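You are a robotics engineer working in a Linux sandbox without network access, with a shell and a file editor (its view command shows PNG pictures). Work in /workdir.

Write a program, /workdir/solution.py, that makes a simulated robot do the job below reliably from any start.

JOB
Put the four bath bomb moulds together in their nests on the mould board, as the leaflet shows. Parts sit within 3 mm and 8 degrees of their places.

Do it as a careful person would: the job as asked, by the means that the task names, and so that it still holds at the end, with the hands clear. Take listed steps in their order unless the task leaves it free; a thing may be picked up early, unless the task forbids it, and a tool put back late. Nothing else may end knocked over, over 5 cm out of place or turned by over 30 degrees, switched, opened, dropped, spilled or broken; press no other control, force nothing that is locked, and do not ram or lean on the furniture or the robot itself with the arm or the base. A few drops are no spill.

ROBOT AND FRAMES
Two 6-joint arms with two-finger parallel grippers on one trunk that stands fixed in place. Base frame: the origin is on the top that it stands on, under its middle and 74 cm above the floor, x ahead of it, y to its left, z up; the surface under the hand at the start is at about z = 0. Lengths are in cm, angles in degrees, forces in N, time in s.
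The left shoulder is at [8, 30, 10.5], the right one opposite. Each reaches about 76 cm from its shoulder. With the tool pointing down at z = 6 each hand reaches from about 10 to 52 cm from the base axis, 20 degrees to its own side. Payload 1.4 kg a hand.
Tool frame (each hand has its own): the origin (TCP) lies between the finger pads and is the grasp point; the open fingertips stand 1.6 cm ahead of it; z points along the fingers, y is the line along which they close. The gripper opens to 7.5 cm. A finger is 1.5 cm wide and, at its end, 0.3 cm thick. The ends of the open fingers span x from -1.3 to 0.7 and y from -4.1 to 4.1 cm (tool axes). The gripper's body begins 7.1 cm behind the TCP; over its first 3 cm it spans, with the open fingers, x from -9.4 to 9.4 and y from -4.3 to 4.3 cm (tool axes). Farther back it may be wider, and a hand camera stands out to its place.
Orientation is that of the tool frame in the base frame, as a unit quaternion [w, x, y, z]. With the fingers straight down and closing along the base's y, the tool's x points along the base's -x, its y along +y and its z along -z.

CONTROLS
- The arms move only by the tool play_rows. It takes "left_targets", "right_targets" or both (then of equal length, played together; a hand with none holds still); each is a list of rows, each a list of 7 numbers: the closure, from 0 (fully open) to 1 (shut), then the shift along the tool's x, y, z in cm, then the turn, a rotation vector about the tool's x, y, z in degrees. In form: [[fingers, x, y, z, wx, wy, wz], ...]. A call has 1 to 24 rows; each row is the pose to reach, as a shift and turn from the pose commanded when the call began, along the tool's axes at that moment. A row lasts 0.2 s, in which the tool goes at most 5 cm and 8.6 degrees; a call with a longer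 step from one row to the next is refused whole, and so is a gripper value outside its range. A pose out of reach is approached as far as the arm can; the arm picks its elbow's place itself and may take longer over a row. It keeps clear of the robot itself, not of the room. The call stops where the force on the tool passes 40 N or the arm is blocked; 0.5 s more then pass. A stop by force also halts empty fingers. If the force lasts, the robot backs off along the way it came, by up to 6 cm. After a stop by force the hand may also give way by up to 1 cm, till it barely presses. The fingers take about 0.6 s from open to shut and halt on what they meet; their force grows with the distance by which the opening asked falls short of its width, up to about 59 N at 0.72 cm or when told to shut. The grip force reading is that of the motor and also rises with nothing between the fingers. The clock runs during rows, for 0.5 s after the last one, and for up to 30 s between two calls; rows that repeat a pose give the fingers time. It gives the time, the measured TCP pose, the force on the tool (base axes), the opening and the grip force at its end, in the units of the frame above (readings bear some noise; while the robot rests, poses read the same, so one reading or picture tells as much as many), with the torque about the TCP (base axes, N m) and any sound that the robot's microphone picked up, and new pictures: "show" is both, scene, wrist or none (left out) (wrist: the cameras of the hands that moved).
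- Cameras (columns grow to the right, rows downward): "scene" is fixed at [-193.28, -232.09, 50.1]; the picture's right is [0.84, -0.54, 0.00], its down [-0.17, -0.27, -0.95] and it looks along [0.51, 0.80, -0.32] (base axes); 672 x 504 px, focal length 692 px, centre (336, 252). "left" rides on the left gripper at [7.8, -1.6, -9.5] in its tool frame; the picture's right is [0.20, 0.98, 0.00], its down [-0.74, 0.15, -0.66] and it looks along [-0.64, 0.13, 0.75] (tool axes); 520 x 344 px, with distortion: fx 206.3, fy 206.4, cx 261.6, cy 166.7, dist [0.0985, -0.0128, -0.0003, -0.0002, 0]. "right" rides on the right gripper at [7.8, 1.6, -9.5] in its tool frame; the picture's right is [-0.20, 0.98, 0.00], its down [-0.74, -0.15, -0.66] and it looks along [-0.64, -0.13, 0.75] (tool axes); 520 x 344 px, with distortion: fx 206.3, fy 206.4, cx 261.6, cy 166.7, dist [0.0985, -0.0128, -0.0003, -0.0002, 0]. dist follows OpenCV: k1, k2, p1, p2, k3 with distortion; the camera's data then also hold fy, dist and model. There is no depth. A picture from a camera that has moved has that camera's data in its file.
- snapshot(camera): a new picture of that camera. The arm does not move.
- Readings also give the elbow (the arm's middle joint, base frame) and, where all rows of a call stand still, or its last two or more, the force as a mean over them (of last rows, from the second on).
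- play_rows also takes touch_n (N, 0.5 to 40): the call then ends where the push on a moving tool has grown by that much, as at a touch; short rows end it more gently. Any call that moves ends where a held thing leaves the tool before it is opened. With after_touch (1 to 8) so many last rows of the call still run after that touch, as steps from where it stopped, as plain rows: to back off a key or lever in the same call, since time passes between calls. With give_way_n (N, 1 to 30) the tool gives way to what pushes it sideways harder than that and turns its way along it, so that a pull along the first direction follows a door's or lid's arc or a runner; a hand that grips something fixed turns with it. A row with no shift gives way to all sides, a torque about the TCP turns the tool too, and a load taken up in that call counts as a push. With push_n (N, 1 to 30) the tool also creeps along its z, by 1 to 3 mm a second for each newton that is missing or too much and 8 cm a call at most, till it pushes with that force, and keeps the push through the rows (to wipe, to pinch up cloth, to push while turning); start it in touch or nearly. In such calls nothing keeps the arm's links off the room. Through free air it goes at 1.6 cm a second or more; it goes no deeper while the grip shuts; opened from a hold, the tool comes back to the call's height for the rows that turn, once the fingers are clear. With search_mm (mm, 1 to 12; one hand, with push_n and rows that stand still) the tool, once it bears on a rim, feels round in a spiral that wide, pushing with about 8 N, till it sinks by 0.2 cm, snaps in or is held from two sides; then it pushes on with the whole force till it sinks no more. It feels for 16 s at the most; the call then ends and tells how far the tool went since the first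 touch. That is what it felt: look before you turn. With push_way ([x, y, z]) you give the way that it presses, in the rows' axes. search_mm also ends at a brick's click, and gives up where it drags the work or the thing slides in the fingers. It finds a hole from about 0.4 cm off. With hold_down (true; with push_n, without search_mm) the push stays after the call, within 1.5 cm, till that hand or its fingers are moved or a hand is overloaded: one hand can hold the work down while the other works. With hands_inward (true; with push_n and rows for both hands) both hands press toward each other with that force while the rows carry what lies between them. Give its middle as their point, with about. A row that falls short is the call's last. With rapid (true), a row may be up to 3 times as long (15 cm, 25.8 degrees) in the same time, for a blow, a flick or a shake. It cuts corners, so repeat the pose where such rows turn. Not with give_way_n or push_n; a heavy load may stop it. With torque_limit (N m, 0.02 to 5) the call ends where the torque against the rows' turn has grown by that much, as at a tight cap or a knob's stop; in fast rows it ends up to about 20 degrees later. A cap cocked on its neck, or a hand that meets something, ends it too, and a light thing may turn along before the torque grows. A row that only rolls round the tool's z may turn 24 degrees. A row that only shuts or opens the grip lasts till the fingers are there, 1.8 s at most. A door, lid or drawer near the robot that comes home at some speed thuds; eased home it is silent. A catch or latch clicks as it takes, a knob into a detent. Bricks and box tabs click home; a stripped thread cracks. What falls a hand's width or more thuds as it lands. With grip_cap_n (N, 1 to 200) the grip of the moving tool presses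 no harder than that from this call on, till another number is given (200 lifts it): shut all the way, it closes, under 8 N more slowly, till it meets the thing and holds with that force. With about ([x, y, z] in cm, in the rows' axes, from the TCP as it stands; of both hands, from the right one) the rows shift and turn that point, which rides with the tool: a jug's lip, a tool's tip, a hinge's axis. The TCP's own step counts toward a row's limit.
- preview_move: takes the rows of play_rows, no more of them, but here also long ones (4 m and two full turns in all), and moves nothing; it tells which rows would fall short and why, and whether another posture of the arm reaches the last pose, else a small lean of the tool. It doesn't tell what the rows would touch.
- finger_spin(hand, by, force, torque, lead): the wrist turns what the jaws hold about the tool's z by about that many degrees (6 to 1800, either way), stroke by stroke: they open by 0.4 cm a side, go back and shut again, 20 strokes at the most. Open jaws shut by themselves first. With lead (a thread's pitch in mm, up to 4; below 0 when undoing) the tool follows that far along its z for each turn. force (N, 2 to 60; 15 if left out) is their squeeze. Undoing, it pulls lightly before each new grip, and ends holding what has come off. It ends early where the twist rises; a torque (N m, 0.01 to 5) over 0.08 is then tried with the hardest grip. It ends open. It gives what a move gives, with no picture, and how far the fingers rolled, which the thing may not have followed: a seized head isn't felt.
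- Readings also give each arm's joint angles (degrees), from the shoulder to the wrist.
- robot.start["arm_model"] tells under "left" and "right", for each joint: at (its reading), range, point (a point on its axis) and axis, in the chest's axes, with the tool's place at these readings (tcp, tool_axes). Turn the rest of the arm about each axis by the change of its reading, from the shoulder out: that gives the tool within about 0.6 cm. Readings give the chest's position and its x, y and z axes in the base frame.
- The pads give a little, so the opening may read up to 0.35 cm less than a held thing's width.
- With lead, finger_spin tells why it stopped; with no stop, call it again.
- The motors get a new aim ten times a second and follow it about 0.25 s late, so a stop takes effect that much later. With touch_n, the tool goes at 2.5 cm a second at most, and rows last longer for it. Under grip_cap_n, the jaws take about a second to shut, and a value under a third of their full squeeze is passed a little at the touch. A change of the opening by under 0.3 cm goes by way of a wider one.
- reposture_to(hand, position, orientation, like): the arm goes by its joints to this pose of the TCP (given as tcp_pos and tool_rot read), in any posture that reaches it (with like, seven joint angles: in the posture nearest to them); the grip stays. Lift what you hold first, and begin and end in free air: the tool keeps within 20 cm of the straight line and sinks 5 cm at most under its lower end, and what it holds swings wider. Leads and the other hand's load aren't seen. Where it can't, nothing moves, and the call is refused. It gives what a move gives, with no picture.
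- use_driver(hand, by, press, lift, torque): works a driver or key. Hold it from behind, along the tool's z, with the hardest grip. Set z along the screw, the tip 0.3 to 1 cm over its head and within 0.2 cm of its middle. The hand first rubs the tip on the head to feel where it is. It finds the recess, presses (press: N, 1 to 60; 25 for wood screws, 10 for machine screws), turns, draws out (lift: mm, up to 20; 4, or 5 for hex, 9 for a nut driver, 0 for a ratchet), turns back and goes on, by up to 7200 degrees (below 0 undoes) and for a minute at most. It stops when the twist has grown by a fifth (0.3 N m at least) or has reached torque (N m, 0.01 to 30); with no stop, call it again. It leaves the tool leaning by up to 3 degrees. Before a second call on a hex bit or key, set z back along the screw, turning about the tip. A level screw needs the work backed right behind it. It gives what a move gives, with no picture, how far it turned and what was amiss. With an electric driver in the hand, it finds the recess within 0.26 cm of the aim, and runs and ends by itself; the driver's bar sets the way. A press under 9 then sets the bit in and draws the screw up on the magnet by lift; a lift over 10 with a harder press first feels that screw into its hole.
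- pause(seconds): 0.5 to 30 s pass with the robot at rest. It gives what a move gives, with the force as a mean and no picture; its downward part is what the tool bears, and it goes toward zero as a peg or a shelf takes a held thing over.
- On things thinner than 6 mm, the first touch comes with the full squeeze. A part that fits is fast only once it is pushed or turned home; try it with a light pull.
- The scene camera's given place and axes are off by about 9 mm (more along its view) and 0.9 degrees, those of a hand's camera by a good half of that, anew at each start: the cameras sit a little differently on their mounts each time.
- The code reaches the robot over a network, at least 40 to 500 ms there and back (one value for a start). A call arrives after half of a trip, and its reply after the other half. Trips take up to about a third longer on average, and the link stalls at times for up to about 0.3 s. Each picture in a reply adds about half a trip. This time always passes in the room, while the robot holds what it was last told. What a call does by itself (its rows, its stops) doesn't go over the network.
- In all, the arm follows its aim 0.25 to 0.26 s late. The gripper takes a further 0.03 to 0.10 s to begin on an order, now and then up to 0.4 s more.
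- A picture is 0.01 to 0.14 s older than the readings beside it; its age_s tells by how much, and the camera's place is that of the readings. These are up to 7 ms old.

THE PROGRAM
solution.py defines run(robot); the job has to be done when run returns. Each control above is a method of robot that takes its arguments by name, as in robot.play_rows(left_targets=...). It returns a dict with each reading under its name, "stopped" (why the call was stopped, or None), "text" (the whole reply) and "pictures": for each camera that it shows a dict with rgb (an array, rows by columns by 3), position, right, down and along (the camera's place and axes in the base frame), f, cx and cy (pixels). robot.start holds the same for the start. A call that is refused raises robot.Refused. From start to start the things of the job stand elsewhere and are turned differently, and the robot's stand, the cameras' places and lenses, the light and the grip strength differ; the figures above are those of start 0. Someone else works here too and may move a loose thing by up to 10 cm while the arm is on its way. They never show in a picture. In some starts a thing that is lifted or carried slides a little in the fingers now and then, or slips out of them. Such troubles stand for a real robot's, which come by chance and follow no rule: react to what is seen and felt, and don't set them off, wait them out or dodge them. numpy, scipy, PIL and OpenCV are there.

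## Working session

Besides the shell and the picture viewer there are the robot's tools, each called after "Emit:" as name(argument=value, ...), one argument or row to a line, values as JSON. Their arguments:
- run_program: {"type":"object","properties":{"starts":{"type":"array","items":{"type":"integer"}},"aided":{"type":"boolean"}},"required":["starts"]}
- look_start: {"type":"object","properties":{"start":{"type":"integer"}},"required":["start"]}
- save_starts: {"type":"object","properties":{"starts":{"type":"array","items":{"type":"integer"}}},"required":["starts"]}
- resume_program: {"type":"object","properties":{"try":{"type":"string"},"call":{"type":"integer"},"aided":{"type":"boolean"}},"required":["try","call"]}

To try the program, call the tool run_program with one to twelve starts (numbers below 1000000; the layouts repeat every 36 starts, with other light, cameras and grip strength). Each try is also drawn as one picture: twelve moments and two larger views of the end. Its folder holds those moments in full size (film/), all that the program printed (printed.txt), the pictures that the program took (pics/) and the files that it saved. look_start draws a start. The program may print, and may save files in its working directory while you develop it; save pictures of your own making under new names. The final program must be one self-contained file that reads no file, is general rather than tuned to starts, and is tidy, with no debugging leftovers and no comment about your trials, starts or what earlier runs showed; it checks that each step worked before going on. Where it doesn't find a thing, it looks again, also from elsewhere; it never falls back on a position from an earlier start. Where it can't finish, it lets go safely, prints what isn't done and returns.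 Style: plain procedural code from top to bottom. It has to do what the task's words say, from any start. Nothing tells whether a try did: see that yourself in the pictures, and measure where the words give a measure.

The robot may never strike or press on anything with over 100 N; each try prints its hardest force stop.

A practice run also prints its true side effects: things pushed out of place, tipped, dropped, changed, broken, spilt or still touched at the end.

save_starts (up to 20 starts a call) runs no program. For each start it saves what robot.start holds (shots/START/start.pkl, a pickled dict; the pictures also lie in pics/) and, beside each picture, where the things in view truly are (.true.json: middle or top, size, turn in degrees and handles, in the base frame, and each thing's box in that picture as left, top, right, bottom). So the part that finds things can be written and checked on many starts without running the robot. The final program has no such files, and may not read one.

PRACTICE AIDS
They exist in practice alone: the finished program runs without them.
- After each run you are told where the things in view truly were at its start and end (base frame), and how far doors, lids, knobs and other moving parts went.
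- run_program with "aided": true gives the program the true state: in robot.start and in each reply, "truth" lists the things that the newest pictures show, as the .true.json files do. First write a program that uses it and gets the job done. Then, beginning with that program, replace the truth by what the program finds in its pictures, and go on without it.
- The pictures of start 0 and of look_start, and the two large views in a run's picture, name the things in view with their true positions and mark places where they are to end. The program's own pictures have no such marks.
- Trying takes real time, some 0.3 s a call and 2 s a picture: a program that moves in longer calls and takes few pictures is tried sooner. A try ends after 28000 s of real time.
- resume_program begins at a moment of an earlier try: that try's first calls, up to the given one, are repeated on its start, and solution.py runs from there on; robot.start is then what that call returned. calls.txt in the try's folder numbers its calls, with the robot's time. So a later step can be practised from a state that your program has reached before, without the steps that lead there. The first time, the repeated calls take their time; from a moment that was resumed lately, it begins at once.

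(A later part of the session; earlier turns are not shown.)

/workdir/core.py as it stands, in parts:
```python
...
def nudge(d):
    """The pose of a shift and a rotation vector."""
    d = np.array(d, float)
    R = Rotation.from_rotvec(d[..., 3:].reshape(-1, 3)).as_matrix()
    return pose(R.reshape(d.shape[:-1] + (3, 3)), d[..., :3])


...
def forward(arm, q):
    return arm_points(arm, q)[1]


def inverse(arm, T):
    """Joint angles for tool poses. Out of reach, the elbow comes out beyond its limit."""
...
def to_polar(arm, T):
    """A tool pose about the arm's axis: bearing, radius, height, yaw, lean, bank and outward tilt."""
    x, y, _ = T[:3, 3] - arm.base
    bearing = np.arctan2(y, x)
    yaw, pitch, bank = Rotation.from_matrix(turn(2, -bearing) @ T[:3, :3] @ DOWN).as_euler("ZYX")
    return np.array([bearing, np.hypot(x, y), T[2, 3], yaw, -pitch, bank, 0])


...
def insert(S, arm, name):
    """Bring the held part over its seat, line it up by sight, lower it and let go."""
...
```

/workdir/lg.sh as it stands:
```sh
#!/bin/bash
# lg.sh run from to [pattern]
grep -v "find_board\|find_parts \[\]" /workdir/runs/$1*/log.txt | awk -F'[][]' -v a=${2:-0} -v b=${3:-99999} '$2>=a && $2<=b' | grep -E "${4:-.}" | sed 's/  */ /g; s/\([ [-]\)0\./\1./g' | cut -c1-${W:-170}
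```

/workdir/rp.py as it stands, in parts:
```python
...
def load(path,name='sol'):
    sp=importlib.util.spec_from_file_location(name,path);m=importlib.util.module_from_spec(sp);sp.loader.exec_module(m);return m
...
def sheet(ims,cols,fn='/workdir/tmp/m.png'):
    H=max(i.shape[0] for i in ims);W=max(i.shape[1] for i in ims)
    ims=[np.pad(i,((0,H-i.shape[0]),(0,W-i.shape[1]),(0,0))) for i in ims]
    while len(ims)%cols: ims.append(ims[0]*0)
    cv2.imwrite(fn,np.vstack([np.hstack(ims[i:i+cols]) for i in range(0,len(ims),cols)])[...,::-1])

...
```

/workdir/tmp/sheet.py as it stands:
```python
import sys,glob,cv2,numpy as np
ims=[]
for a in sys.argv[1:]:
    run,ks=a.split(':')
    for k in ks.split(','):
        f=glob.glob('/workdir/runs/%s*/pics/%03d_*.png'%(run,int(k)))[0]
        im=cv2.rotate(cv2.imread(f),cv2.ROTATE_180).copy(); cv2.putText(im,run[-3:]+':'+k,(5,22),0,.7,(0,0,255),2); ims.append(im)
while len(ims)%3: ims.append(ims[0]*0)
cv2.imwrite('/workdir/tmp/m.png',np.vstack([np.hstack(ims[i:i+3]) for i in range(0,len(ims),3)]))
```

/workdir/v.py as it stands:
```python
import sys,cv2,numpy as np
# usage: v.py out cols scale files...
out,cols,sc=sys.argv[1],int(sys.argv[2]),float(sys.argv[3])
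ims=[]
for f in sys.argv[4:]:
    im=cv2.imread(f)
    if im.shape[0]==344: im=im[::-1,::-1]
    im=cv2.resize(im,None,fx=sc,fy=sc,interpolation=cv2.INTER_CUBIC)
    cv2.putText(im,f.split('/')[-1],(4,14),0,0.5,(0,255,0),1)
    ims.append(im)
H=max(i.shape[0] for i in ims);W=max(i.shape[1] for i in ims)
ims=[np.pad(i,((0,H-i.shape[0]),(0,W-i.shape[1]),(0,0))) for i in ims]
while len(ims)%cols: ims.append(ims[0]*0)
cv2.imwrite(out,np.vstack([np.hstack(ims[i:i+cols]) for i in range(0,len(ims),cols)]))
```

```bash
cd /workdir; export OMP_NUM_THREADS=1 OPENBLAS_NUM_THREADS=1; W=220 ./lg.sh 033_start193 100 140; ls runs/033_start193 runs/033_start193/pics | head -60; sed -n 60,220p src/z_dev.py
```

```text
[102] MOVED heart mould base [15.5, 32.3, .7] -168.0 -> [13.5, 26.4, .7] -169.0 0
[102] PLAN heart base left cost 5.30 slack 0 polar [13.33 9.57 2.35 46.05 .01 . ] theta 0 direct False
[103] MOVED heart mould base [13.5, 26.4, .7] -169.0 -> [13.1, 25.3, .7] -169.0 0
[103] obs NONE err [ 1.75 7.23 .15 -.63] s0 heab 75/0
[103] TROUBLE Lost('heart base') 4 ['assemble', 'advance', 'pick', 'see_part']
[105] SEARCH
[111] find_parts ['heab', 'hexp', 'stas'] 
[112] GUARD [10 11] 12
[113] GUARD [10 11] 12
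[115] GUARD [23] 24
[116] GUARD [23] 24
[117] GUARD [22 23] 24
[118] GUARD [22 23] 24
[119] GUARD [21 22 23] 24
[120] GUARD [22 23] 24
[121] GUARD [22 23] 24
[122] GUARD [22 23] 24
[123] GUARD [23] 24
[124] GUARD [21 22 23] 24
[125] GUARD [23] 24
[125] TROUBLE Impasse('no grasp brings the heart base to its nest') 5 ['assemble', 'advance', 'pick', 'approach']
[125] SEARCH
[127] obs err [-.02 -.04 .12 .88] rel [-.07 .02 .12 .29 .88] s2 board 336/99 stab 72/84
[127] SEATED star base rel [-.07 .02 .12 .29 .88]
[127] SEARCH
[129] find_parts ['heap', 'heab', 'stas'] 
[130] GUARD [12 13] 14
[131] GUARD [12 13] 14
[132] GUARD [23] 24
[134] GUARD [23] 24
[135] GUARD [23] 24
[136] GUARD [23] 24
[137] GUARD [22 23] 24
[138] GUARD [22 23] 24
[139] GUARD [20 21 22] 23
[140] GUARD [22 23] 24
runs/033_start193:
calls.pkl
calls.txt
film
film.png
log.txt
pics
printed.txt
solution.py

runs/033_start193/pics:
000_left.json
000_left.png
000_right.json
000_right.png
000_scene.json
000_scene.png
010_left.json
010_left.png
012_left.json
012_left.png
015_left.json
015_left.png
018_left.json
018_left.png
020_left.json
020_left.png
026_right.json
026_right.png
028_right.json
028_right.png
031_right.json
031_right.png
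033_right.json
033_right.png
036_right.json
036_right.png
043_left.json
043_left.png
046_left.json
046_left.png
048_left.json
048_left.png
056_right.json
056_right.png
059_right.json
059_right.png
062_right.json
062_right.png
068_left.json
068_left.png
072_right.json
072_right.png
080_left.json
080_left.png
083_left.json
083_left.png
088_right.json
088_right.png
092_right.json
        return None
    T = flat(*t['centre'][:2], t['foot_top_z'][0], rad(t['yaw']))
    return T @ flat(0, -.08 if 'sleeve' in name else -.15, 0) if 'star' in name else T


def compare(S, name):
    W = true_pose(name)
    if W is None or name not in S.things:
        return ''
    E = where(S, name)
    if S.things[name].on != 'table' and true_pose('board') is not None:
        W, E = inv(true_pose('board')) @ W, inv(where(S, 'board')) @ E
    return 'err %s' % np.r_[E[:3, 3] - W[:3, 3], np.degrees(wrap(yaw_of(E) - yaw_of(W), period_of(name))) * ('round' not in name)]


def hook(name, after=None, before=None):
    f = globals()[name]

    def g(*a, **k):
        if before:
            before(*a, **k)
        r = f(*a, **k)
        if after:
            after(r, *a, **k)
        return r
    globals()[name] = g


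def fits():
    r = DEV.fits[-3:]
    DEV.fits = []
    return ' | '.join(r)


def short(n):
    return n if n == 'board' else n[:3] + n.split()[1][0]


def rel(S, name):
    T = inv(where(S, 'board') @ seat_of(name)[0]) @ where(S, name)
    return 'rel %s' % np.r_[T[:3, 3], np.degrees([tilt_of(T), wrap(yaw_of(T), period_of(name))])]


def snap(S):
    return dict(things={n: dict(vars(t)) for n, t in S.things.items()}, state=S.state.copy(), cov=S.cov.copy(), done=list(S.done), leaflet=S.leaflet, pans=list(S.pans), astray=set(S.astray), lost=set(S.lost), failed=list(S.failed),
                arms={h: {k: v for k, v in vars(a).items() if k != 'lens'} for h, a in S.arms.items()})


def looked(view, S, arm):
    DEV.open = len(DEV.calls)
    DEV.shots[DEV.open] = dict(hand=arm.hand, before=snap(S), after=snap(S), truth={k: DEV.truth[k] for k in DEV.fresh}, by=sys._getframe(2).f_code.co_name)


def best_fits():
    r, DEV.stances = sorted(DEV.stances, key=lambda f: -f[3]), []
    return ' '.join('%d/%d t%d' % (100 * f[1] / max(f[2], 1), f[2], np.degrees(tilt_of(f[0]))) for f in r[:3])


DEV.stances = []
hook('fit_stance', lambda r, *a: DEV.stances.append(r))
hook('look', looked)
hook('new_world', lambda r, *a: setattr(DEV, 'S', r))
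hook('fit_edges', lambda r, *a: DEV.fits.append('s%d ' % r.surprise + ' '.join('%s %d/%d' % (short(n), v[0], 100 * v[1]) for n, v in r.fits.items() if v[0] >= 25)))
hook('find_board', lambda r, S, v: say('find_board', v.arm.hand, r, compare(S, 'board'), fits()))
hook('find_leaflet', lambda r, S: say('leaflet', r, r and (S.leaflet[:2, 3], round(np.degrees(yaw_of(S.leaflet)), 1))))
hook('find_parts', lambda r, S, v, w, *a: say('find_parts', [(short(n), where(S, n)[:3, 3], compare(S, n)) for n in r] if len(w) == 1 else [short(n) for n in r], fits() if len(w) == 1 else fits()[:0]))
hook('observe', lambda r, S, v, names, *a: say('  obs', '' if r else 'NONE', compare(S, names[-1]), rel(S, names[-1]) if len(names) > 1 else '', ' | '.join(dict.fromkeys(fits().split(' | ')))))
hook('see_load', lambda r, S, arm, v: say('  load', arm.held, 'w %.2f' % arm.opening, fits()))
hook('approach', lambda r, S, name: say('PLAN', name, r.arm.hand, 'cost %.2f' % r.cost, 'slack', S.slack, 'polar', to_polar(r.arm, where(S, name) @ r.G)[:6] * [57.3, 1, 1, 57.3, 57.3, 57.3], 'theta %.0f' % np.degrees(np.arccos(-r.G[2, 2])), 'direct', r.direct))
hook('plan_release', lambda r, S, arm, name, G, w, rests, onward, thorough: thorough and say('RELEASE', r.cost, r.cost < 99 and (r.T[:3, 3], round(np.degrees(tilt_of(r.T))), to_polar(arm, r.T @ G)[:6] * [57.3, 1, 1, 57.3, 57.3, 57.3])))
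hook('find_stray', lambda r, S, v, name, spot: r and say('  stray', r.at, 'reach %.0f area %.0f whole %.2f' % (r.reach, r.area, r.whole)))
hook('find_stance', lambda r, S, name, views, blobs, guesses: say('STANCE', r, len(views), len(blobs), len(guesses), best_fits(), r and (S.things[name].on, (where(S, name) @ middle_of(name))[:3, 3], where(S, name)[:3, 2], round(np.degrees(tilt_of(where(S, name))))), fits()[:0], 'truth', {k: v for k, v in DEV.truth.get(name.replace(' ', ' mould '), {}).items() if k in ('centre', 'tilt', 'yaw')}))
hook('find_in_seat', lambda r, S, v, name: r and say('IN SEAT', name, fits()))
hook('is_seated', lambda r, S, name: say('SEATED' if r else 'NOT SEATED', name, rel(S, name)))
hook('recover', before=lambda S, t: say('TROUBLE', repr(t), traceback.format_exc().count('File'), [l.split(' in ')[-1] for l in traceback.format_exc().split('\n') if 'File' in l and not l.endswith(' g')]))
hook('carry', lambda r, S, arm, T, tol, tries, free=True: say('    carry', 'h %.2f' % off_seat(S, arm.held)[2, 3], 'miss', where(S, arm.held)[:3, 3] - T[:3, 3], 'F', DEV.calls[-1][2].get(arm.hand + '_contact_force'), '' if free else 'push'))
hook('kept_from', lambda r, S, arm, q: r.any() and say('GUARD', np.flatnonzero(r), len(r)))
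hook('let_go', before=lambda S, arm, *a: setattr(DEV, 'last', arm.held))
hook('search', before=lambda *a: say('SEARCH'))
DROPS, SEED, LATE, LIMIT = 0, 0, False, 800
_play = play


def play(S, arm, poses, **options):
    stack = [f.name for f in traceback.extract_stack() if f.name != 'g']
    late = stack[-4:-1] == ['insert', 'carry', 'creep'] and len(poses) > 2
    if arm.held in DEV.drops and (late if LATE else len(poses) > 6 and stack[-2] == 'follow' and DEV.rng.random() < .7):
        DEV.drops.remove(arm.held)
        j = DEV.rng.integers(2 if late else 3, len(poses) + 1)
        if late:
            poses = pose(t=np.r_[DEV.rng.normal(0, .25, 2), 0]) @ poses
        rows = rows_for(arm, poses[:j])
        for row in rows[arm.hand + '_targets'][-2:]:
            row[0] = float(np.clip(1 - (arm.opening + 1.5) / 7.5, 0, 1))
        DEV.last = arm.held
        take_readings(arm, S.robot.play_rows(**rows))
        arm.aim = inverse(arm, poses[j - 1])
        say('PRACTICE DROP', arm.held, where(S, arm.held)[:3, 3])
        arm.closure = float(np.clip(1 - (arm.opening + 1.5) / 7.5, 0, 1))
        stand(S, arm)
        set_opening(S, arm, 0)
        stand(S, arm)
        raise Trouble('practice drop')
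    return _play(S, arm, poses, **options)


_run = run
RESUME = None


def resume(robot, folder, call, astray):
    D = pickle.load(open('/workdir/runs/%s/calls.pkl' % folder, 'rb'))
    S = new_world(Record(start=D['start']))
    S.robot, DEV.start = Proxy(robot), D['start']
    shots = D['shots']
    d = shots[call]['after']
    S.things = {n: Record(**t) for n, t in d['things'].items()}
    S.state, S.cov, S.done, S.leaflet = d['state'], d['cov'], d['done'], d['leaflet']
    S.astray, S.lost, S.failed = set(d.get('astray', ())) | set(astray), set(d.get('lost', ())), d.get('failed', [])
    chain, DEV.parent = [(D, call)], (folder, call)
    while chain[0][0].get('parent') or folder == '023_start57' and len(chain) == 1:
        f, c = chain[0][0].get('parent') or ('021_start57', 319)
        chain.insert(0, (pickle.load(open('/workdir/runs/%s/calls.pkl' % f, 'rb')), c))
    for E, upto in chain:
        for k, shot in sorted(E['shots'].items()):
            if k <= upto and shot['by'] in ('sweep', 'study_board', 'search', 'see_part'):
                arm, p = S.arms[shot['hand']], E['calls'][k - 1][2]['pictures'][shot['hand']]
                vars(arm).update(shot['before']['arms'][arm.hand], mount=d['arms'][arm.hand]['mount'])
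                S.views.append(make_view(arm, dict(p, rgb=cv2.imdecode(p['rgb'], 1))))
    for h, arm in S.arms.items():
        vars(arm).update({'droop': 0, **d['arms'][h]})
    S.pans = d.get('pans') or [find_pan(S, S.views[:16], S.leaflet @ flat(*at, 0)) for at in PAN_PLACES]
    if abs(robot.start['time'] - D['calls'][call - 1][2]['time']) > .3:
        for arm in S.arms.values():
            if arm.held:
                take_readings(arm, robot.start)
                arm.aim, arm.in_step = arm.q, False
        recover(S, Trouble('resumed'))
    assemble(S)
    wind_up(S)
    print('left', [name for name in ORDER if name not in S.done])


def run(robot):
    DEV.rng = np.random.default_rng(1 if RESUME else SEED + int(robot.start['pictures']['left']['rgb'].sum()))
    DEV.log, DEV.drops = open('log.txt', 'w'), list(DEV.rng.permutation(ORDER)[:DROPS])
    DEV.calls, DEV.t0, DEV.shots, DEV.open, DEV.truth = [], time.time(), {}, None, {}
    try:
        if RESUME:
            resume(robot, *RESUME)
        else:
            _run(Proxy(robot))
    except Exception:
        say(traceback.format_exc())
        print(traceback.format_exc()[-400:])
    S = DEV.S
    print('\n'.join(l[:150] for l in open('log.txt').read().split('\n') if 'MOVED' in l or 'STOPPED' in l)[:300])
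    print('done', len(S.done), 'calls', len(DEV.calls), 'real', round(time.time() - DEV.t0), 'cpu', round(time.process_time()))
    for h, arm in S.arms.items():
        say(h, np.degrees(S.state[arm.slot][:9]), S.state[arm.slot][9:12], np.degrees(S.state[arm.slot][12:15]))
    pickle.dump(dict(start=getattr(DEV, 'start', robot.start), calls=DEV.calls, shots=DEV.shots, parent=getattr(DEV, 'parent', None)), open('calls.pkl', 'wb'))
```

```bash
cd /workdir; export OMP_NUM_THREADS=1 OPENBLAS_NUM_THREADS=1; cat rp.py; cat lay.py; cat > tmp/pv.py <<'E'
import pickle,sys,numpy as np
sys.path.insert(0,'/workdir')
import core as m
np.set_printoptions(precision=1,suppress=True,linewidth=200)
D=pickle.load(open('/workdir/runs/%s/calls.pkl'%sys.argv[1],'rb'))
a,b=int(sys.argv[2]),int(sys.argv[3])
for i,(n,k,r) in enumerate(D['calls'][a-1:b],a):
    if n=='preview_move':
        h=[x for x in k if x.endswith('targets')][0].split('_')[0]
        arm=m.Record(base=np.array([6,30 if h=='left' else -30,10.5]))
        T=m.forward(arm,r['aim'][h])
        row=np.array(k[h+'_targets'][-1])
        E=T@m.nudge(np.r_[row[1:4],np.radians(row[4:])])
        print(i,h,'clos %.2f'%row[0],'polar',m.to_polar(arm,E)*[57.3,1,1,57.3,57.3,57.3,1],'q',np.degrees(m.inverse(arm,E)),r['text'][:400].replace('\n',' '))
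E
python3 tmp/pv.py 033_start193 111 126
```

```text
# replay a recorded run offline; keeps snapshots of the world at every picture
import pickle,sys,copy,importlib.util,cv2,numpy as np,os,io
def load(path,name='sol'):
    sp=importlib.util.spec_from_file_location(name,path);m=importlib.util.module_from_spec(sp);sp.loader.exec_module(m);return m
class End(BaseException): pass
class Fake:
    class Refused(Exception): pass
    def __init__(s,D,stop): s.D=D;s.start=D['start'];s.i=0;s.stop=stop
    def __getattr__(s,name):
        def call(**k):
            if s.i>=min(len(s.D['calls']),s.stop): raise End
            n,kk,r=s.D['calls'][s.i]
            if n!=name or set(k)!=set(kk):
                print('diverged at',s.i+1)
                if 'show' in k:
                    while 'show' not in s.D['calls'][s.i][1]: s.i+=1
                else: s.i-=1
            n,kk,r=s.D['calls'][s.i];s.i+=1
            if isinstance(r,str): raise s.Refused(r)
            r=dict(r);r['pictures']={c:dict(p,rgb=cv2.imdecode(p['rgb'],1)) for c,p in r['pictures'].items()}
            return r
        return call
def snap(S):
    T=copy.copy(S);T.robot=None;T.arms={h:copy.copy(a) for h,a in S.arms.items()};T.things=dict(S.things);T.state=S.state.copy();T.cov=S.cov.copy();T.done=list(S.done);T.views=list(S.views);T.failed=list(S.failed);return T
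def replay(folder,stop=10**9,src=None,keep=None):
    m=load(src or folder+'/solution.py');D=pickle.load(open(folder+'/calls.pkl','rb'));F=Fake(D,stop);shots={};cur=[]
    m.DEV.log=io.StringIO();look=m.look;play=m.play
    def close():
        if cur: cur.pop().after=snap(m.DEV.S)
    def pl(*a,**k):
        close();return play(*a,**k)
    def lk(S,arm):
        v=look(S,arm)
        if keep is None or F.i in keep:
            r=m.Record(before=snap(S),view=copy.copy(v),truth=dict(m.DEV.truth),fresh=set(m.DEV.fresh));r.view.arm=r.before.arms[arm.hand];shots[F.i]=r;cur.append(r)
        return v
    m.look=lk;m.play=pl
    try: m._run(m.Proxy(F))
    except End: pass
    except Exception as e: print('ended',repr(e))
    close();return m,shots
def overlay(m,S,view,names=None,sc=4,box=None,about=None,marks=True):
    im=cv2.resize(view.rgb,None,fx=sc,fy=sc,interpolation=cv2.INTER_CUBIC);view=copy.copy(view);view.arm=S.arms[view.arm.hand]
    for n in names or S.things:
        if n not in S.things or not marks: continue
        e=m.visible_edges(S,view,n,S.state);o=e.outline
        for u,b in zip(m.pixels(view.arm.lens,m.apply(m.in_camera(S,view,n),e.points)),o):
            cv2.circle(im,tuple(int(round(x)) for x in (u+.5)*sc-.5),1,(0,255,0) if b else (0,128,255),-1)
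    if box:
        c=m.pixels(view.arm.lens,m.apply(m.in_camera(S,view,about),[(0,0,1.5)]))[0]*sc
        im=cv2.getRectSubPix(im,(box,box),(float(int(c[0])),float(int(c[1]))))
    return np.ascontiguousarray(im[::-1,::-1])
def sheet(ims,cols,fn='/workdir/tmp/m.png'):
    H=max(i.shape[0] for i in ims);W=max(i.shape[1] for i in ims)
    ims=[np.pad(i,((0,H-i.shape[0]),(0,W-i.shape[1]),(0,0))) for i in ims]
    while len(ims)%cols: ims.append(ims[0]*0)
    cv2.imwrite(fn,np.vstack([np.hstack(ims[i:i+cols]) for i in range(0,len(ims),cols)])[...,::-1])

_R={}
def shot(m,folder,i,when='before'):
    """world and view at picture call i of a run, rebuilt with module m"""
    if folder not in _R:
        _R.clear();D=pickle.load(open(folder+'/calls.pkl','rb'));_R[folder]=D,m.new_world(m.Record(start=D['start']))
    D,S0=_R[folder];sh=D['shots'][i];d=sh[when];S=snap(S0)
    S.things={n:m.Record(**t) for n,t in d['things'].items()};S.state=d['state'].copy();S.cov=d['cov'].copy();S.done=list(d['done']);S.leaflet=d['leaflet']
    S.pans=list(d.get('pans') or ([] if S.leaflet is None else [S.leaflet@m.flat(*at,0) for at in m.PAN_PLACES]));S.astray=set(d.get('astray',()));S.lost=set(d.get('lost',()));S.failed=list(d.get('failed',()))
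    for h,a in S.arms.items(): vars(a).update(d['arms'][h])
    p=D['calls'][i-1][2]['pictures'][sh['hand']];v=m.make_view(S.arms[sh['hand']],dict(p,rgb=cv2.imdecode(p['rgb'],1)));v.truth=sh['truth'];v.by=sh['by']
    return S,v
def run_of(folder): return pickle.load(open(folder+'/calls.pkl','rb'))
# offline planning over all layouts with the true places
import json,glob,pickle,sys,numpy as np,time
import core as m
np.set_printoptions(precision=0,suppress=True,linewidth=200)
def world(s):
    T={}
    for f in glob.glob(f'shots/{s}/pics/*.true.json'):
        for t in json.load(open(f))['things']: T[t['name']]=t
    d=pickle.load(open(f'shots/{s}/start.pkl','rb'))
    if 'arm_model' not in d: d['arm_model']=pickle.load(open('runs/007_start9/calls.pkl','rb'))['start']['arm_model']
    S=m.new_world(m.Record(start=d))
    for n in ('board',)+m.ORDER:
        t=T.get('mould board' if n=='board' else n.replace(' ',' mould '))
        if t and 'foot_top_z' in t: m.set_thing(S,n,'table',m.flat(*t['centre'][:2],t['foot_top_z'][0],m.rad(t['yaw'])),(0,0,0,0))
    if 'mould leaflet' in T: c=T['mould leaflet']['centre']
    elif 'sleeve pan' in T: c=np.add(T['sleeve pan']['centre'],(20.5,-23.5,0))
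    else: c=(52.9,round((T['mould board']['centre'][1]+9)/10)*10-9)
    S.leaflet=m.flat(c[0]-10,c[1],0)
    for a in S.arms.values(): a.q=a.aim=m.inverse(a,m.from_polar(a,m.home_of(a)))
    return S,T
if __name__=='__main__':
  for s in map(int,sys.argv[1:]) if sys.argv[1:] else range(36):
    S,T=world(s);out=[]
    for n in m.ORDER:
        if n not in S.things: out.append(n+' ?');continue
        g=m.GRASPS[n];best=(np.inf,);pk=np.inf
        for h,arm in S.arms.items():
            p=g.costs+m.pick_costs(S,arm,n,m.where(S,n)@g.poses);c=p+m.seat_costs(S,arm,n,g.poses).min(1);pk=min(pk,p.min())
            if c.min()<best[0]: best=(c.min(),h,c.argmin())
        if best[0]>3.5: out.append('%s %s direct %.1f pick %.1f'%(n,m.where(S,n)[:2,3],best[0],pk))
        m.set_thing(S,n,'board',m.seat_of(n)[0],(0,0,0,0))
    print(s,m.where(S,'board')[:2,3],'; '.join(out))
112 left clos 0.00 polar [-40.    7.9   2.3  28.3   2.2   8.3   0. ] q [-41.4 -31.  150.5  62.8   8.2  30.1] left hand would fall short: row 11, 12 (row 11: the arm would meet the robot's body; short by 0.6 cm and 1.0 degrees; no clear posture reaches the last pose from here; it does with the tool turned by [3.0, 15.0, 2.0] degrees about the base axes)
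113 left clos 0.00 polar [-40.    7.9   2.3  28.3   2.2   8.3   0. ] q [-41.4 -31.  150.5  62.8   8.2  30.1] left hand would fall short: row 11, 12 (row 11: the arm would meet the robot's body; short by 0.6 cm and 1.0 degrees; no clear posture reaches the last pose from here; it does with the tool turned by [3.0, 15.0, 2.0] degrees about the base axes)
115 right clos 0.22 polar [83.9 56.9  3.9 64.1 43.6 -7.6  0. ] q [76.8 53.8 51.2 49.3 37.2 59.3] right hand would fall short: row 24 (row 24: the arm would meet the robot's body; short by 4.9 cm and 2.0 degrees; no clear posture reaches the last pose from here)
116 right clos 0.22 polar [83.9 56.9  3.9 64.1 43.6 -7.6  0. ] q [76.8 53.8 51.2 49.3 37.2 59.3] right hand would fall short: row 24 (row 24: the arm would meet the robot's body; short by 4.9 cm and 2.0 degrees; no clear posture reaches the last pose from here)
117 left clos 0.00 polar [-40.    7.8   2.2  28.7   2.1   8.2   0. ] q [-41.2 -31.2 150.7  62.8   8.1  30.2] left hand would fall short: row 23, 24 (row 23: the arm would meet the robot's body; short by 0.8 cm and 1.0 degrees; no clear posture reaches the last pose from here; it does with the tool turned by [3.0, 15.0, 2.0] degrees about the base axes)
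118 left clos 0.00 polar [-38.5   8.5   1.9   1.5 -26.7   2.    0. ] q [-39.4   2.7 138.8  65.2   1.    2.1] left hand would fall short: row 23, 24 (row 23: the arm would meet the robot's body; short by 0.4 cm and 2.0 degrees; no clear posture reaches the last pose from here; it does with the tool turned by [9.0, 12.0, 0.0] degrees about the base axes)
119 left clos 0.00 polar [-41.1   7.8   2.5  29.    9.1   7.8   0. ] q [-47.4 -39.5 152.5  64.2  11.6  35.5] left hand would fall short: row 22, 23, 24 (row 22: the arm would meet the robot's body; short by 1.0 cm and 3.0 degrees; no clear posture reaches the last pose from here; it does with the tool turned by [3.0, 15.0, 2.0] degrees about the base axes)
120 left clos 0.00 polar [-37.1   8.4   1.9  -4.2 -26.8  -6.8   0. ] q [-33.8   3.3 138.7  65.4  -3.4  -6.6] left hand would fall short: row 23, 24 (row 23: the arm would meet the robot's body; short by 1.2 cm and 5.0 degrees; no clear posture reaches the last pose from here; it does with the tool turned by [18.0, 23.0, -3.0] degrees about the base axes)
121 left clos 0.00 polar [-40.    7.9   2.3  28.7   2.1   8.2   0. ] q [-41.2 -31.2 150.6  62.9   8.1  30.2] left hand would fall short: row 23, 24 (row 23: the arm would meet the robot's body; short by 0.8 cm and 1.0 degrees; no clear posture reaches the last pose from here; it does with the tool turned by [3.0, 15.0, 2.0] degrees about the base axes)
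122 left clos 0.00 polar [-40.    8.5   1.9   7.  -26.   10.7   0. ] q [-45.    3.4 138.6  65.5   5.3  10.8] left hand would fall short: row 23, 24 (row 23: the arm would meet the robot's body; short by 0.6 cm and 1.0 degrees; no clear posture reaches the last pose from here; it does with the tool turned by [9.0, 12.0, 3.0] degrees about the base axes)
123 left clos 0.00 polar [-37.2   8.5   1.8  -5.2 -33.8  -7.2   0. ] q [-34.8  11.3 135.4  67.6  -2.9  -6.3] left hand would fall short: row 24 (row 24: the arm would meet the robot's body; short by 3.7 cm and 1.0 degrees; no clear posture reaches the last pose from here; it does with the tool turned by [9.0, 12.0, -2.0] degrees about the base axes)
124 left clos 0.00 polar [-41.1   7.8   2.5  29.    9.1   7.8   0. ] q [-47.4 -39.5 152.5  64.2  11.6  35.5] left hand would fall short: row 22, 23, 24 (row 22: the arm would meet the robot's body; short by 1.0 cm and 3.0 degrees; no clear posture reaches the last pose from here; it does with the tool turned by [3.0, 15.0, 2.0] degrees about the base axes)
125 right clos 0.22 polar [  84.2   56.7    3.7 -123.   -36.4   -2.8    0. ] q [  71.1   60.2   47.9   60.9   35.  -112.4] right hand would fall short: row 24 (row 24: the arm would meet the robot's body; short by 4.0 cm and 3.0 degrees; no clear posture reaches the last pose from here)
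```

```bash
cd /workdir; python3 tmp/sheet.py 033_start193:103,108,111,129; ls runs/033_start193/pics | grep -E "^(10|11|12)"
```

```text
101_right.json
101_right.png
103_right.json
103_right.png
108_right.json
108_right.png
112_right.json
112_right.png
116_right.json
116_right.png
119_right.json
119_right.png
123_right.json
123_right.pngTraceback (most recent call last):
  File "/workdir/tmp/sheet.py", line 6, in <module>
    f=glob.glob('/workdir/runs/%s*/pics/%03d_*.png'%(run,int(k)))[0]
      ~~~~~~~~~~~~~~~~~~~~~~~~~~~~~~~~~~~~~~~~~~~~~~~~~~~~~~~~~~~^^^
IndexError: list index out of range
```

```bash
cd /workdir; export OMP_NUM_THREADS=1 OPENBLAS_NUM_THREADS=1; cat tmp/v.py; cat > tmp/raw.py <<'E'
import sys,pickle,cv2,numpy as np
sys.path.insert(0,'/workdir')
import rp
ims=[]
for a in sys.argv[1:]:
    run,ks=a.split(':');D=pickle.load(open('/workdir/runs/%s/calls.pkl'%run,'rb'))
    for k in ks.split(','):
        for h,p in D['calls'][int(k)-1][2]['pictures'].items():
            im=np.ascontiguousarray(cv2.imdecode(p['rgb'],1)[::-1,::-1]);cv2.putText(im,'%s %s %s'%(run[4:],k,h),(5,15),0,.5,(255,0,0),1);ims.append(im)
rp.sheet(ims,min(3,len(ims)))
E
python3 tmp/raw.py 033_start193:103,111,129 032_start187:86 033_start196:74,86
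```

```text
# v.py run name box scale calls...
import sys; sys.path.insert(0,'/workdir')
import core as m, rp, numpy as np, glob, cv2
F=glob.glob('/workdir/runs/'+sys.argv[1]+'*')[0]; n=sys.argv[2]; box=int(sys.argv[3]); sc=int(sys.argv[4]); D=rp.run_of(F); ims=[]
a=sys.argv[5:]
ks=[k for k in sorted(D['shots']) if int(a[0].split('-')[0])<=k<=int(a[0].split('-')[1])] if '-' in a[0] else list(map(int,a))
for k in ks[:12]:
    S,v=rp.shot(m,F,k,'after'); im=rp.overlay(m,S,v,[n],sc,box if n in S.things else None,n).copy()
    cv2.putText(im,str(k),(5,20),0,.7,(255,0,0),2); ims.append(im)
rp.sheet(ims,min(len(ims),3))
```

View /workdir/tmp/m.png

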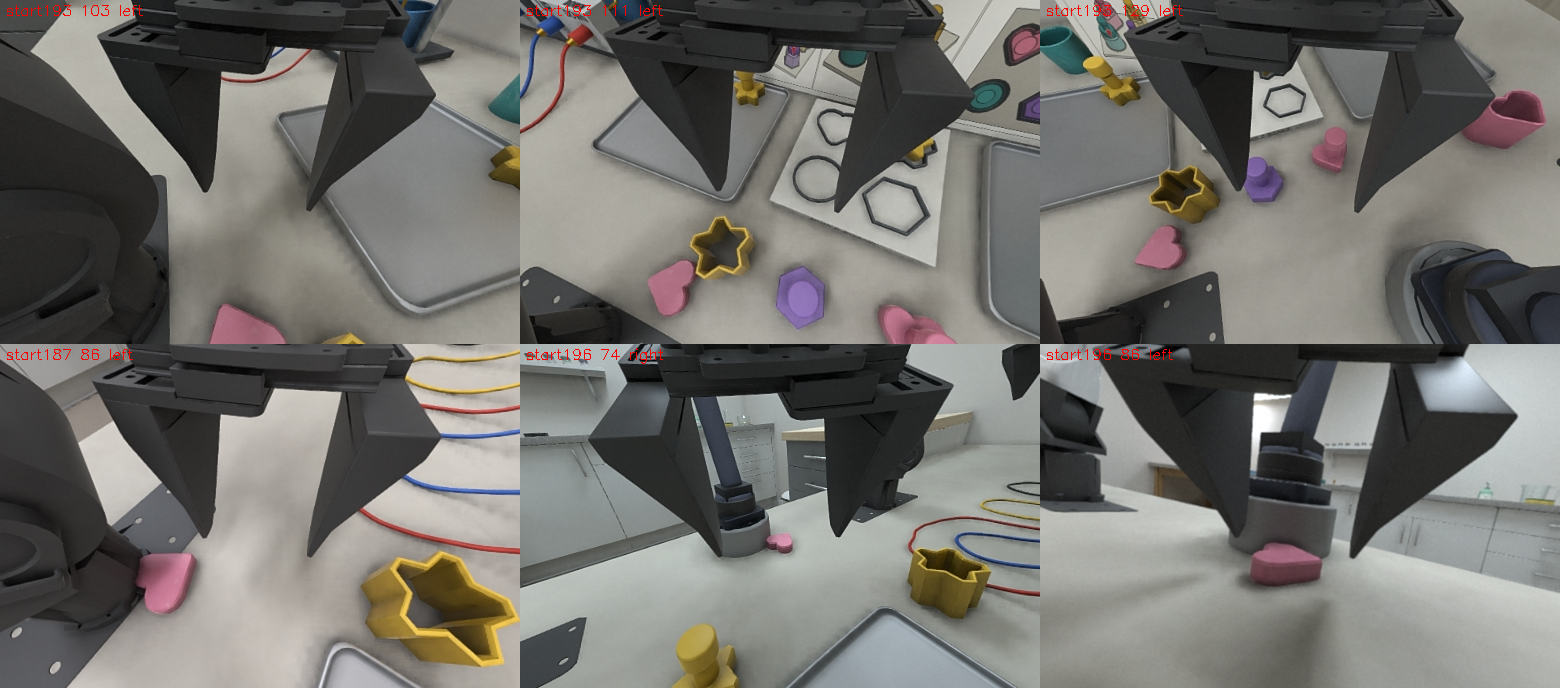

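```bash
cd /workdir; export OMP_NUM_THREADS=1 OPENBLAS_NUM_THREADS=1; W=240 ./lg.sh 033_start196 62 100; echo; cat tmp/mv.py; cat tmp/cl.py
```

```text
[65] PLAN heart base right cost 2.17 slack 0 polar [81.52 31.01 2.48 95.38 21. . ] theta 21 direct True
[66] find_parts [('heab', array([9.94, .59, .32]), 'err [-.86 -.11 .32 .51]')] s1 heab 81/72 | s7 heab 81/72
[68] MOVED heart mould base [10.8, .7, .7] 177.0 -> [5.8, 4.5, .7] -160.0 0
[69] obs NONE err [ 4.14 -3.91 .32 -22.49] s0 heab 80/3 | s0 heab 81/4
[69] TROUBLE Lost('heart base') 3 ['assemble', 'advance', 'pick']
[71] SEARCH
[74] find_parts ['heab', 'stas'] 
[77] GUARD [23] 24
[82] PLAN heart base left cost 4.54 slack 0 polar [-91.12 25.14 2.55 -69.75 42. -. ] theta 42 direct True
[83] find_parts [('heab', array([4.82, 4.4 , .42]), 'err [-.98 -.1 .42 .16]')] s0 heab 76/82 | s3 heab 76/80
[86] obs err [-.97 -.11 .42 .28] s1 heab 76/86
[90] MOVED heart mould base [5.8, 4.5, .7] -160.0 -> [2.1, 2.8, .7] -126.0 0
[92] TROUBLE Lost('heart base') 3 ['assemble', 'advance', 'pick']
[94] SEARCH
[97] find_parts ['hexp', 'stap'] 
[97] stray [3.54 4.36 2. ] reach 31 area 4 whole 1.00

import sys; sys.path.insert(0,'/workdir')
import numpy as np, core as m, lay, pickle
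rng=np.random.default_rng(0); out=[]
for s in range(36):
    S,T=lay.world(s); S.pans=[S.leaflet@m.flat(*at,0) for at in m.PAN_PLACES]
    for n in m.ORDER:
        if n not in S.things: continue
        T0=m.where(S,n)
        k=0
        for _ in range(60):
            a,d=rng.uniform(0,2*np.pi),rng.uniform(5,10)
            p=T0[:3,3]+(d*np.cos(a),d*np.sin(a),0)
            if m.post_gaps(p[None]*(1,1,0),m.posts_but(S,[n]))[0]<2.9: continue
            if m.hull_gaps(p[None],m.apply(m.where(S,'board'),m.box_corners((-9,-9,-5),(9,9,5))))[0]<2.7: continue
            if min(m.hull_gaps(p[None]+(0,0,1),m.apply(S.leaflet,c))[0] for c in m.leaflet_boxes())<2.7: continue
            if min(abs(m.off_rim(pan,[p]))[0] for pan in S.pans)<2.7: continue
            r=min(np.hypot(*(p-a.base)[:2]) for a in S.arms.values()); rm=np.hypot(p[0]+.9,p[1])
            if r<4.5 or rm<6: continue
            m.set_thing(S,n,'table',m.flat(*p,m.yaw_of(T0)),(0,0,0,0))
            for S.slack in (0,.6):
                c=min(m.pick_costs(S,arm,n,m.GRASPS[n]).min() for arm in S.arms.values())
                if c<np.inf: break
            out.append((s,n,p[:2].round(1),r,rm,c,S.slack)); k+=1
            if k==4: break
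        S.slack=0
        m.set_thing(S,n,'board',m.seat_of(n)[0],(0,0,0,0))
pickle.dump(out,open('tmp/mv.pkl','wb'))
print(len(out))
for o in out:
    if o[5]==np.inf or o[3]<8.5: print(o[0],o[1],o[2],'r %.1f rm %.1f cost %.1f slack %.1f'%o[3:])
import sys; sys.path.insert(0,'/workdir')
import pickle,numpy as np,glob
F=glob.glob('/workdir/runs/'+sys.argv[1]+'*')[0]; D=pickle.load(open(F+'/calls.pkl','rb'))
for i in range(int(sys.argv[2])-1,min(int(sys.argv[3]),len(D['calls']))):
    n,k,r=D['calls'][i]
    if n!='play_rows' or isinstance(r,str): print(i+1,n); continue
    h='left' if 'left_targets' in k else 'right'
    print(i+1,h[0],len(k[h+'_targets']),'want %.2f'%(7.5*(1-k[h+'_targets'][0][0])),r[h+'_tcp_pos'],r[h+'_grip_width'],r[h+'_contact_force'],k.get('show',''),[(t['centre'],t['yaw'],t.get('tilt')) for t in r.get('truth') or [] if t['name'] in sys.argv[4:]])
```

```bash
cd /workdir; for d in runs/03[123]_*; do echo "$d $(grep -m2 MOVED $d/log.txt | cut -c1-110 | tr '\n' ' ')"; done
```

```text
runs/031_start134 [105] MOVED hexagon mould plunger [34.5, -10.7, 3.1] -91.0 -> [36.2, -5.2, 3.1] -95.0 0 
runs/031_start140 [238] MOVED round mould cup [15.6, 29.2, 2.2] -111.0 -> [15.5, 29.3, 2.7] -109.0 11 
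runs/031_start150 
runs/031_start153 [119] MOVED star mould sleeve [51.7, 29.8, 2.2] 8.0 -> [59.1, 29.0, 2.2] 9.0 0 
runs/032_start180 [51] MOVED star mould base [12.2, -46.6, 0.7] -138.0 -> [15.3, -50.9, 0.7] -140.0 0 
runs/032_start181 
runs/032_start182 
runs/032_start183 
runs/032_start184 [52] MOVED star mould base [32.2, -12.8, 1.1] 53.0 -> [27.4, -8.8, 1.1] 47.0 0 
runs/032_start185 
runs/032_start186 
runs/032_start187 [86] MOVED heart mould base [16.3, 37.2, 0.7] 161.0 -> [10.4, 32.6, 0.7] 161.0 0 
runs/032_start188 
runs/032_start189 
runs/032_start190 [250] MOVED round mould plunger [34.6, -59.5, 3.1] 0.0 -> [36.2, -54.1, 3.1] -1.0 0 
runs/032_start191 [111] MOVED star mould sleeve [47.4, 28.2, 2.2] -176.0 -> [56.9, 30.3, 2.2] -177.0 0 
runs/033_start192 
runs/033_start193 [102] MOVED heart mould base [15.5, 32.3, 0.7] -168.0 -> [13.5, 26.4, 0.7] -169.0 0 [103] MOVED heart mould base [13.5, 26.4, 0.7] -169.0 -> [13.1, 25.3, 0.7] -169.0 0 
runs/033_start194 
runs/033_start195 
runs/033_start196 [68] MOVED heart mould base [10.8, 0.7, 0.7] 177.0 -> [5.8, 4.5, 0.7] -160.0 0 [90] MOVED heart mould base [5.8, 4.5, 0.7] -160.0 -> [2.1, 2.8, 0.7] -126.0 0 
runs/033_start197 
runs/033_start198 
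runs/033_start199 [55] MOVED hexagon mould cup [11.1, -11.4, 2.2] -33.0 -> [16.5, -15.2, 2.2] -34.0 0 
runs/033_start200 [255] MOVED round mould plunger [45.2, -55.0, 2.7] 4.0 -> [39.5, -61.8, 2.7] 4.0 0 
runs/033_start201 [97] MOVED round mould cup [34.6, -2.5, 2.6] 13.0 -> [36.1, 5.8, 2.6] 9.0 0 
runs/033_start202 [54] MOVED star mould base [33.6, -36.4, 1.1] 101.0 -> [27.4, -38.2, 1.1] 100.0 0 
runs/033_start203 [95] MOVED round mould cup [38.0, 41.3, 2.6] -90.0 -> [29.8, 39.5, 2.6] -94.0 0 
```

```bash
cd /workdir; export OMP_NUM_THREADS=1 OPENBLAS_NUM_THREADS=1; python3 tmp/cl.py 033_start196 82 93 'heart mould base'; python3 tmp/v.py 033_start196 'heart base' 500 4 66 83 86; cat runs/033_start196/printed.txt | head; tail -3 runs/033_start196/log.txt
```

```text
82 l 17 want 6.58 [7.88, 4.42, 5.63] 6.6 [0.7, 1.3, -0.6]  [([5.8, 4.5, 0.7], -160.0, 0)]
83 l 1 want 6.58 [7.89, 4.44, 5.63] 6.6 [0.9, -0.4, 0.0] wrist [([5.8, 4.5, 0.7], -160.0, 0)]
84 preview_move
85 l 5 want 6.58 [7.29, 4.2, 3.79] 6.6 [0.2, 0.0, 0.7]  [([5.8, 4.5, 0.7], -160.0, 0)]
86 l 1 want 6.58 [7.29, 4.21, 3.79] 6.6 [1.3, 1.2, 0.2] wrist [([5.8, 4.5, 0.7], -160.0, 0)]
87 preview_move
88 l 5 want 6.58 [6.65, 3.96, 2.28] 6.6 [0.3, 0.1, 0.5]  [([5.8, 4.5, 0.7], -160.0, 0)]
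89 l 2 want 6.58 [6.71, 3.72, 2.43] 6.6 [-0.1, -1.2, 0.2]  [([5.8, 4.5, 0.7], -160.0, 0)]
90 l 1 want 0.00 [6.72, 3.58, 2.55] 0.0 [0.0, 0.0, -0.4]  [([2.1, 2.8, 0.7], -126.0, 0)]
91 l 1 want 0.00 [6.72, 3.58, 2.56] 0.0 [-0.3, -0.3, 0.3]  [([2.1, 2.8, 0.7], -126.0, 0)]
92 l 1 want 6.58 [6.73, 3.57, 2.56] 6.57 [1.1, 0.5, -1.3]  [([2.1, 2.8, 0.7], -126.0, 0)]
93 preview_move
heart base: lost sight of the heart base
heart base: lost sight of the heart base
heart base: the heart base is not to be seen
heart base: the heart base is not to be seen
heart base: the heart base is not to be seen
heart base: the heart base is not to be seen
Not in place: heart base, star sleeve, heart sleeve, hexagon cup, round cup, hexagon plunger, round plunger, star plunger, heart plunger.
[68] MOVED heart mould base [10.8, 0.7, 0.7] 177.0 -> [5.8, 4.5, 0.7] -160.0 0
[90] MOVED heart mould base [5.8, 4.5, 0.7] -160.0 -> [2.1, 2.8, 0.7] -126.0 0
done 1 calls 360 real 1250 cpu 110
[359] SEATED star base rel [-0.06  0.02  0.09  0.93  0.66]
[360] left [ 0.68 -1.13  0.2   1.92 -2.75  1.85  0.34  0.8   0.96] [-0.17  0.04  0.15] [-0.13 -0.12 -0.07]
[360] right [-0.3  -0.76  1.15  1.14  0.36 -0.15  0.37 -0.07  1.34] [-0.02  0.01 -0.11] [ 0.26 -0.35  0.09]
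```

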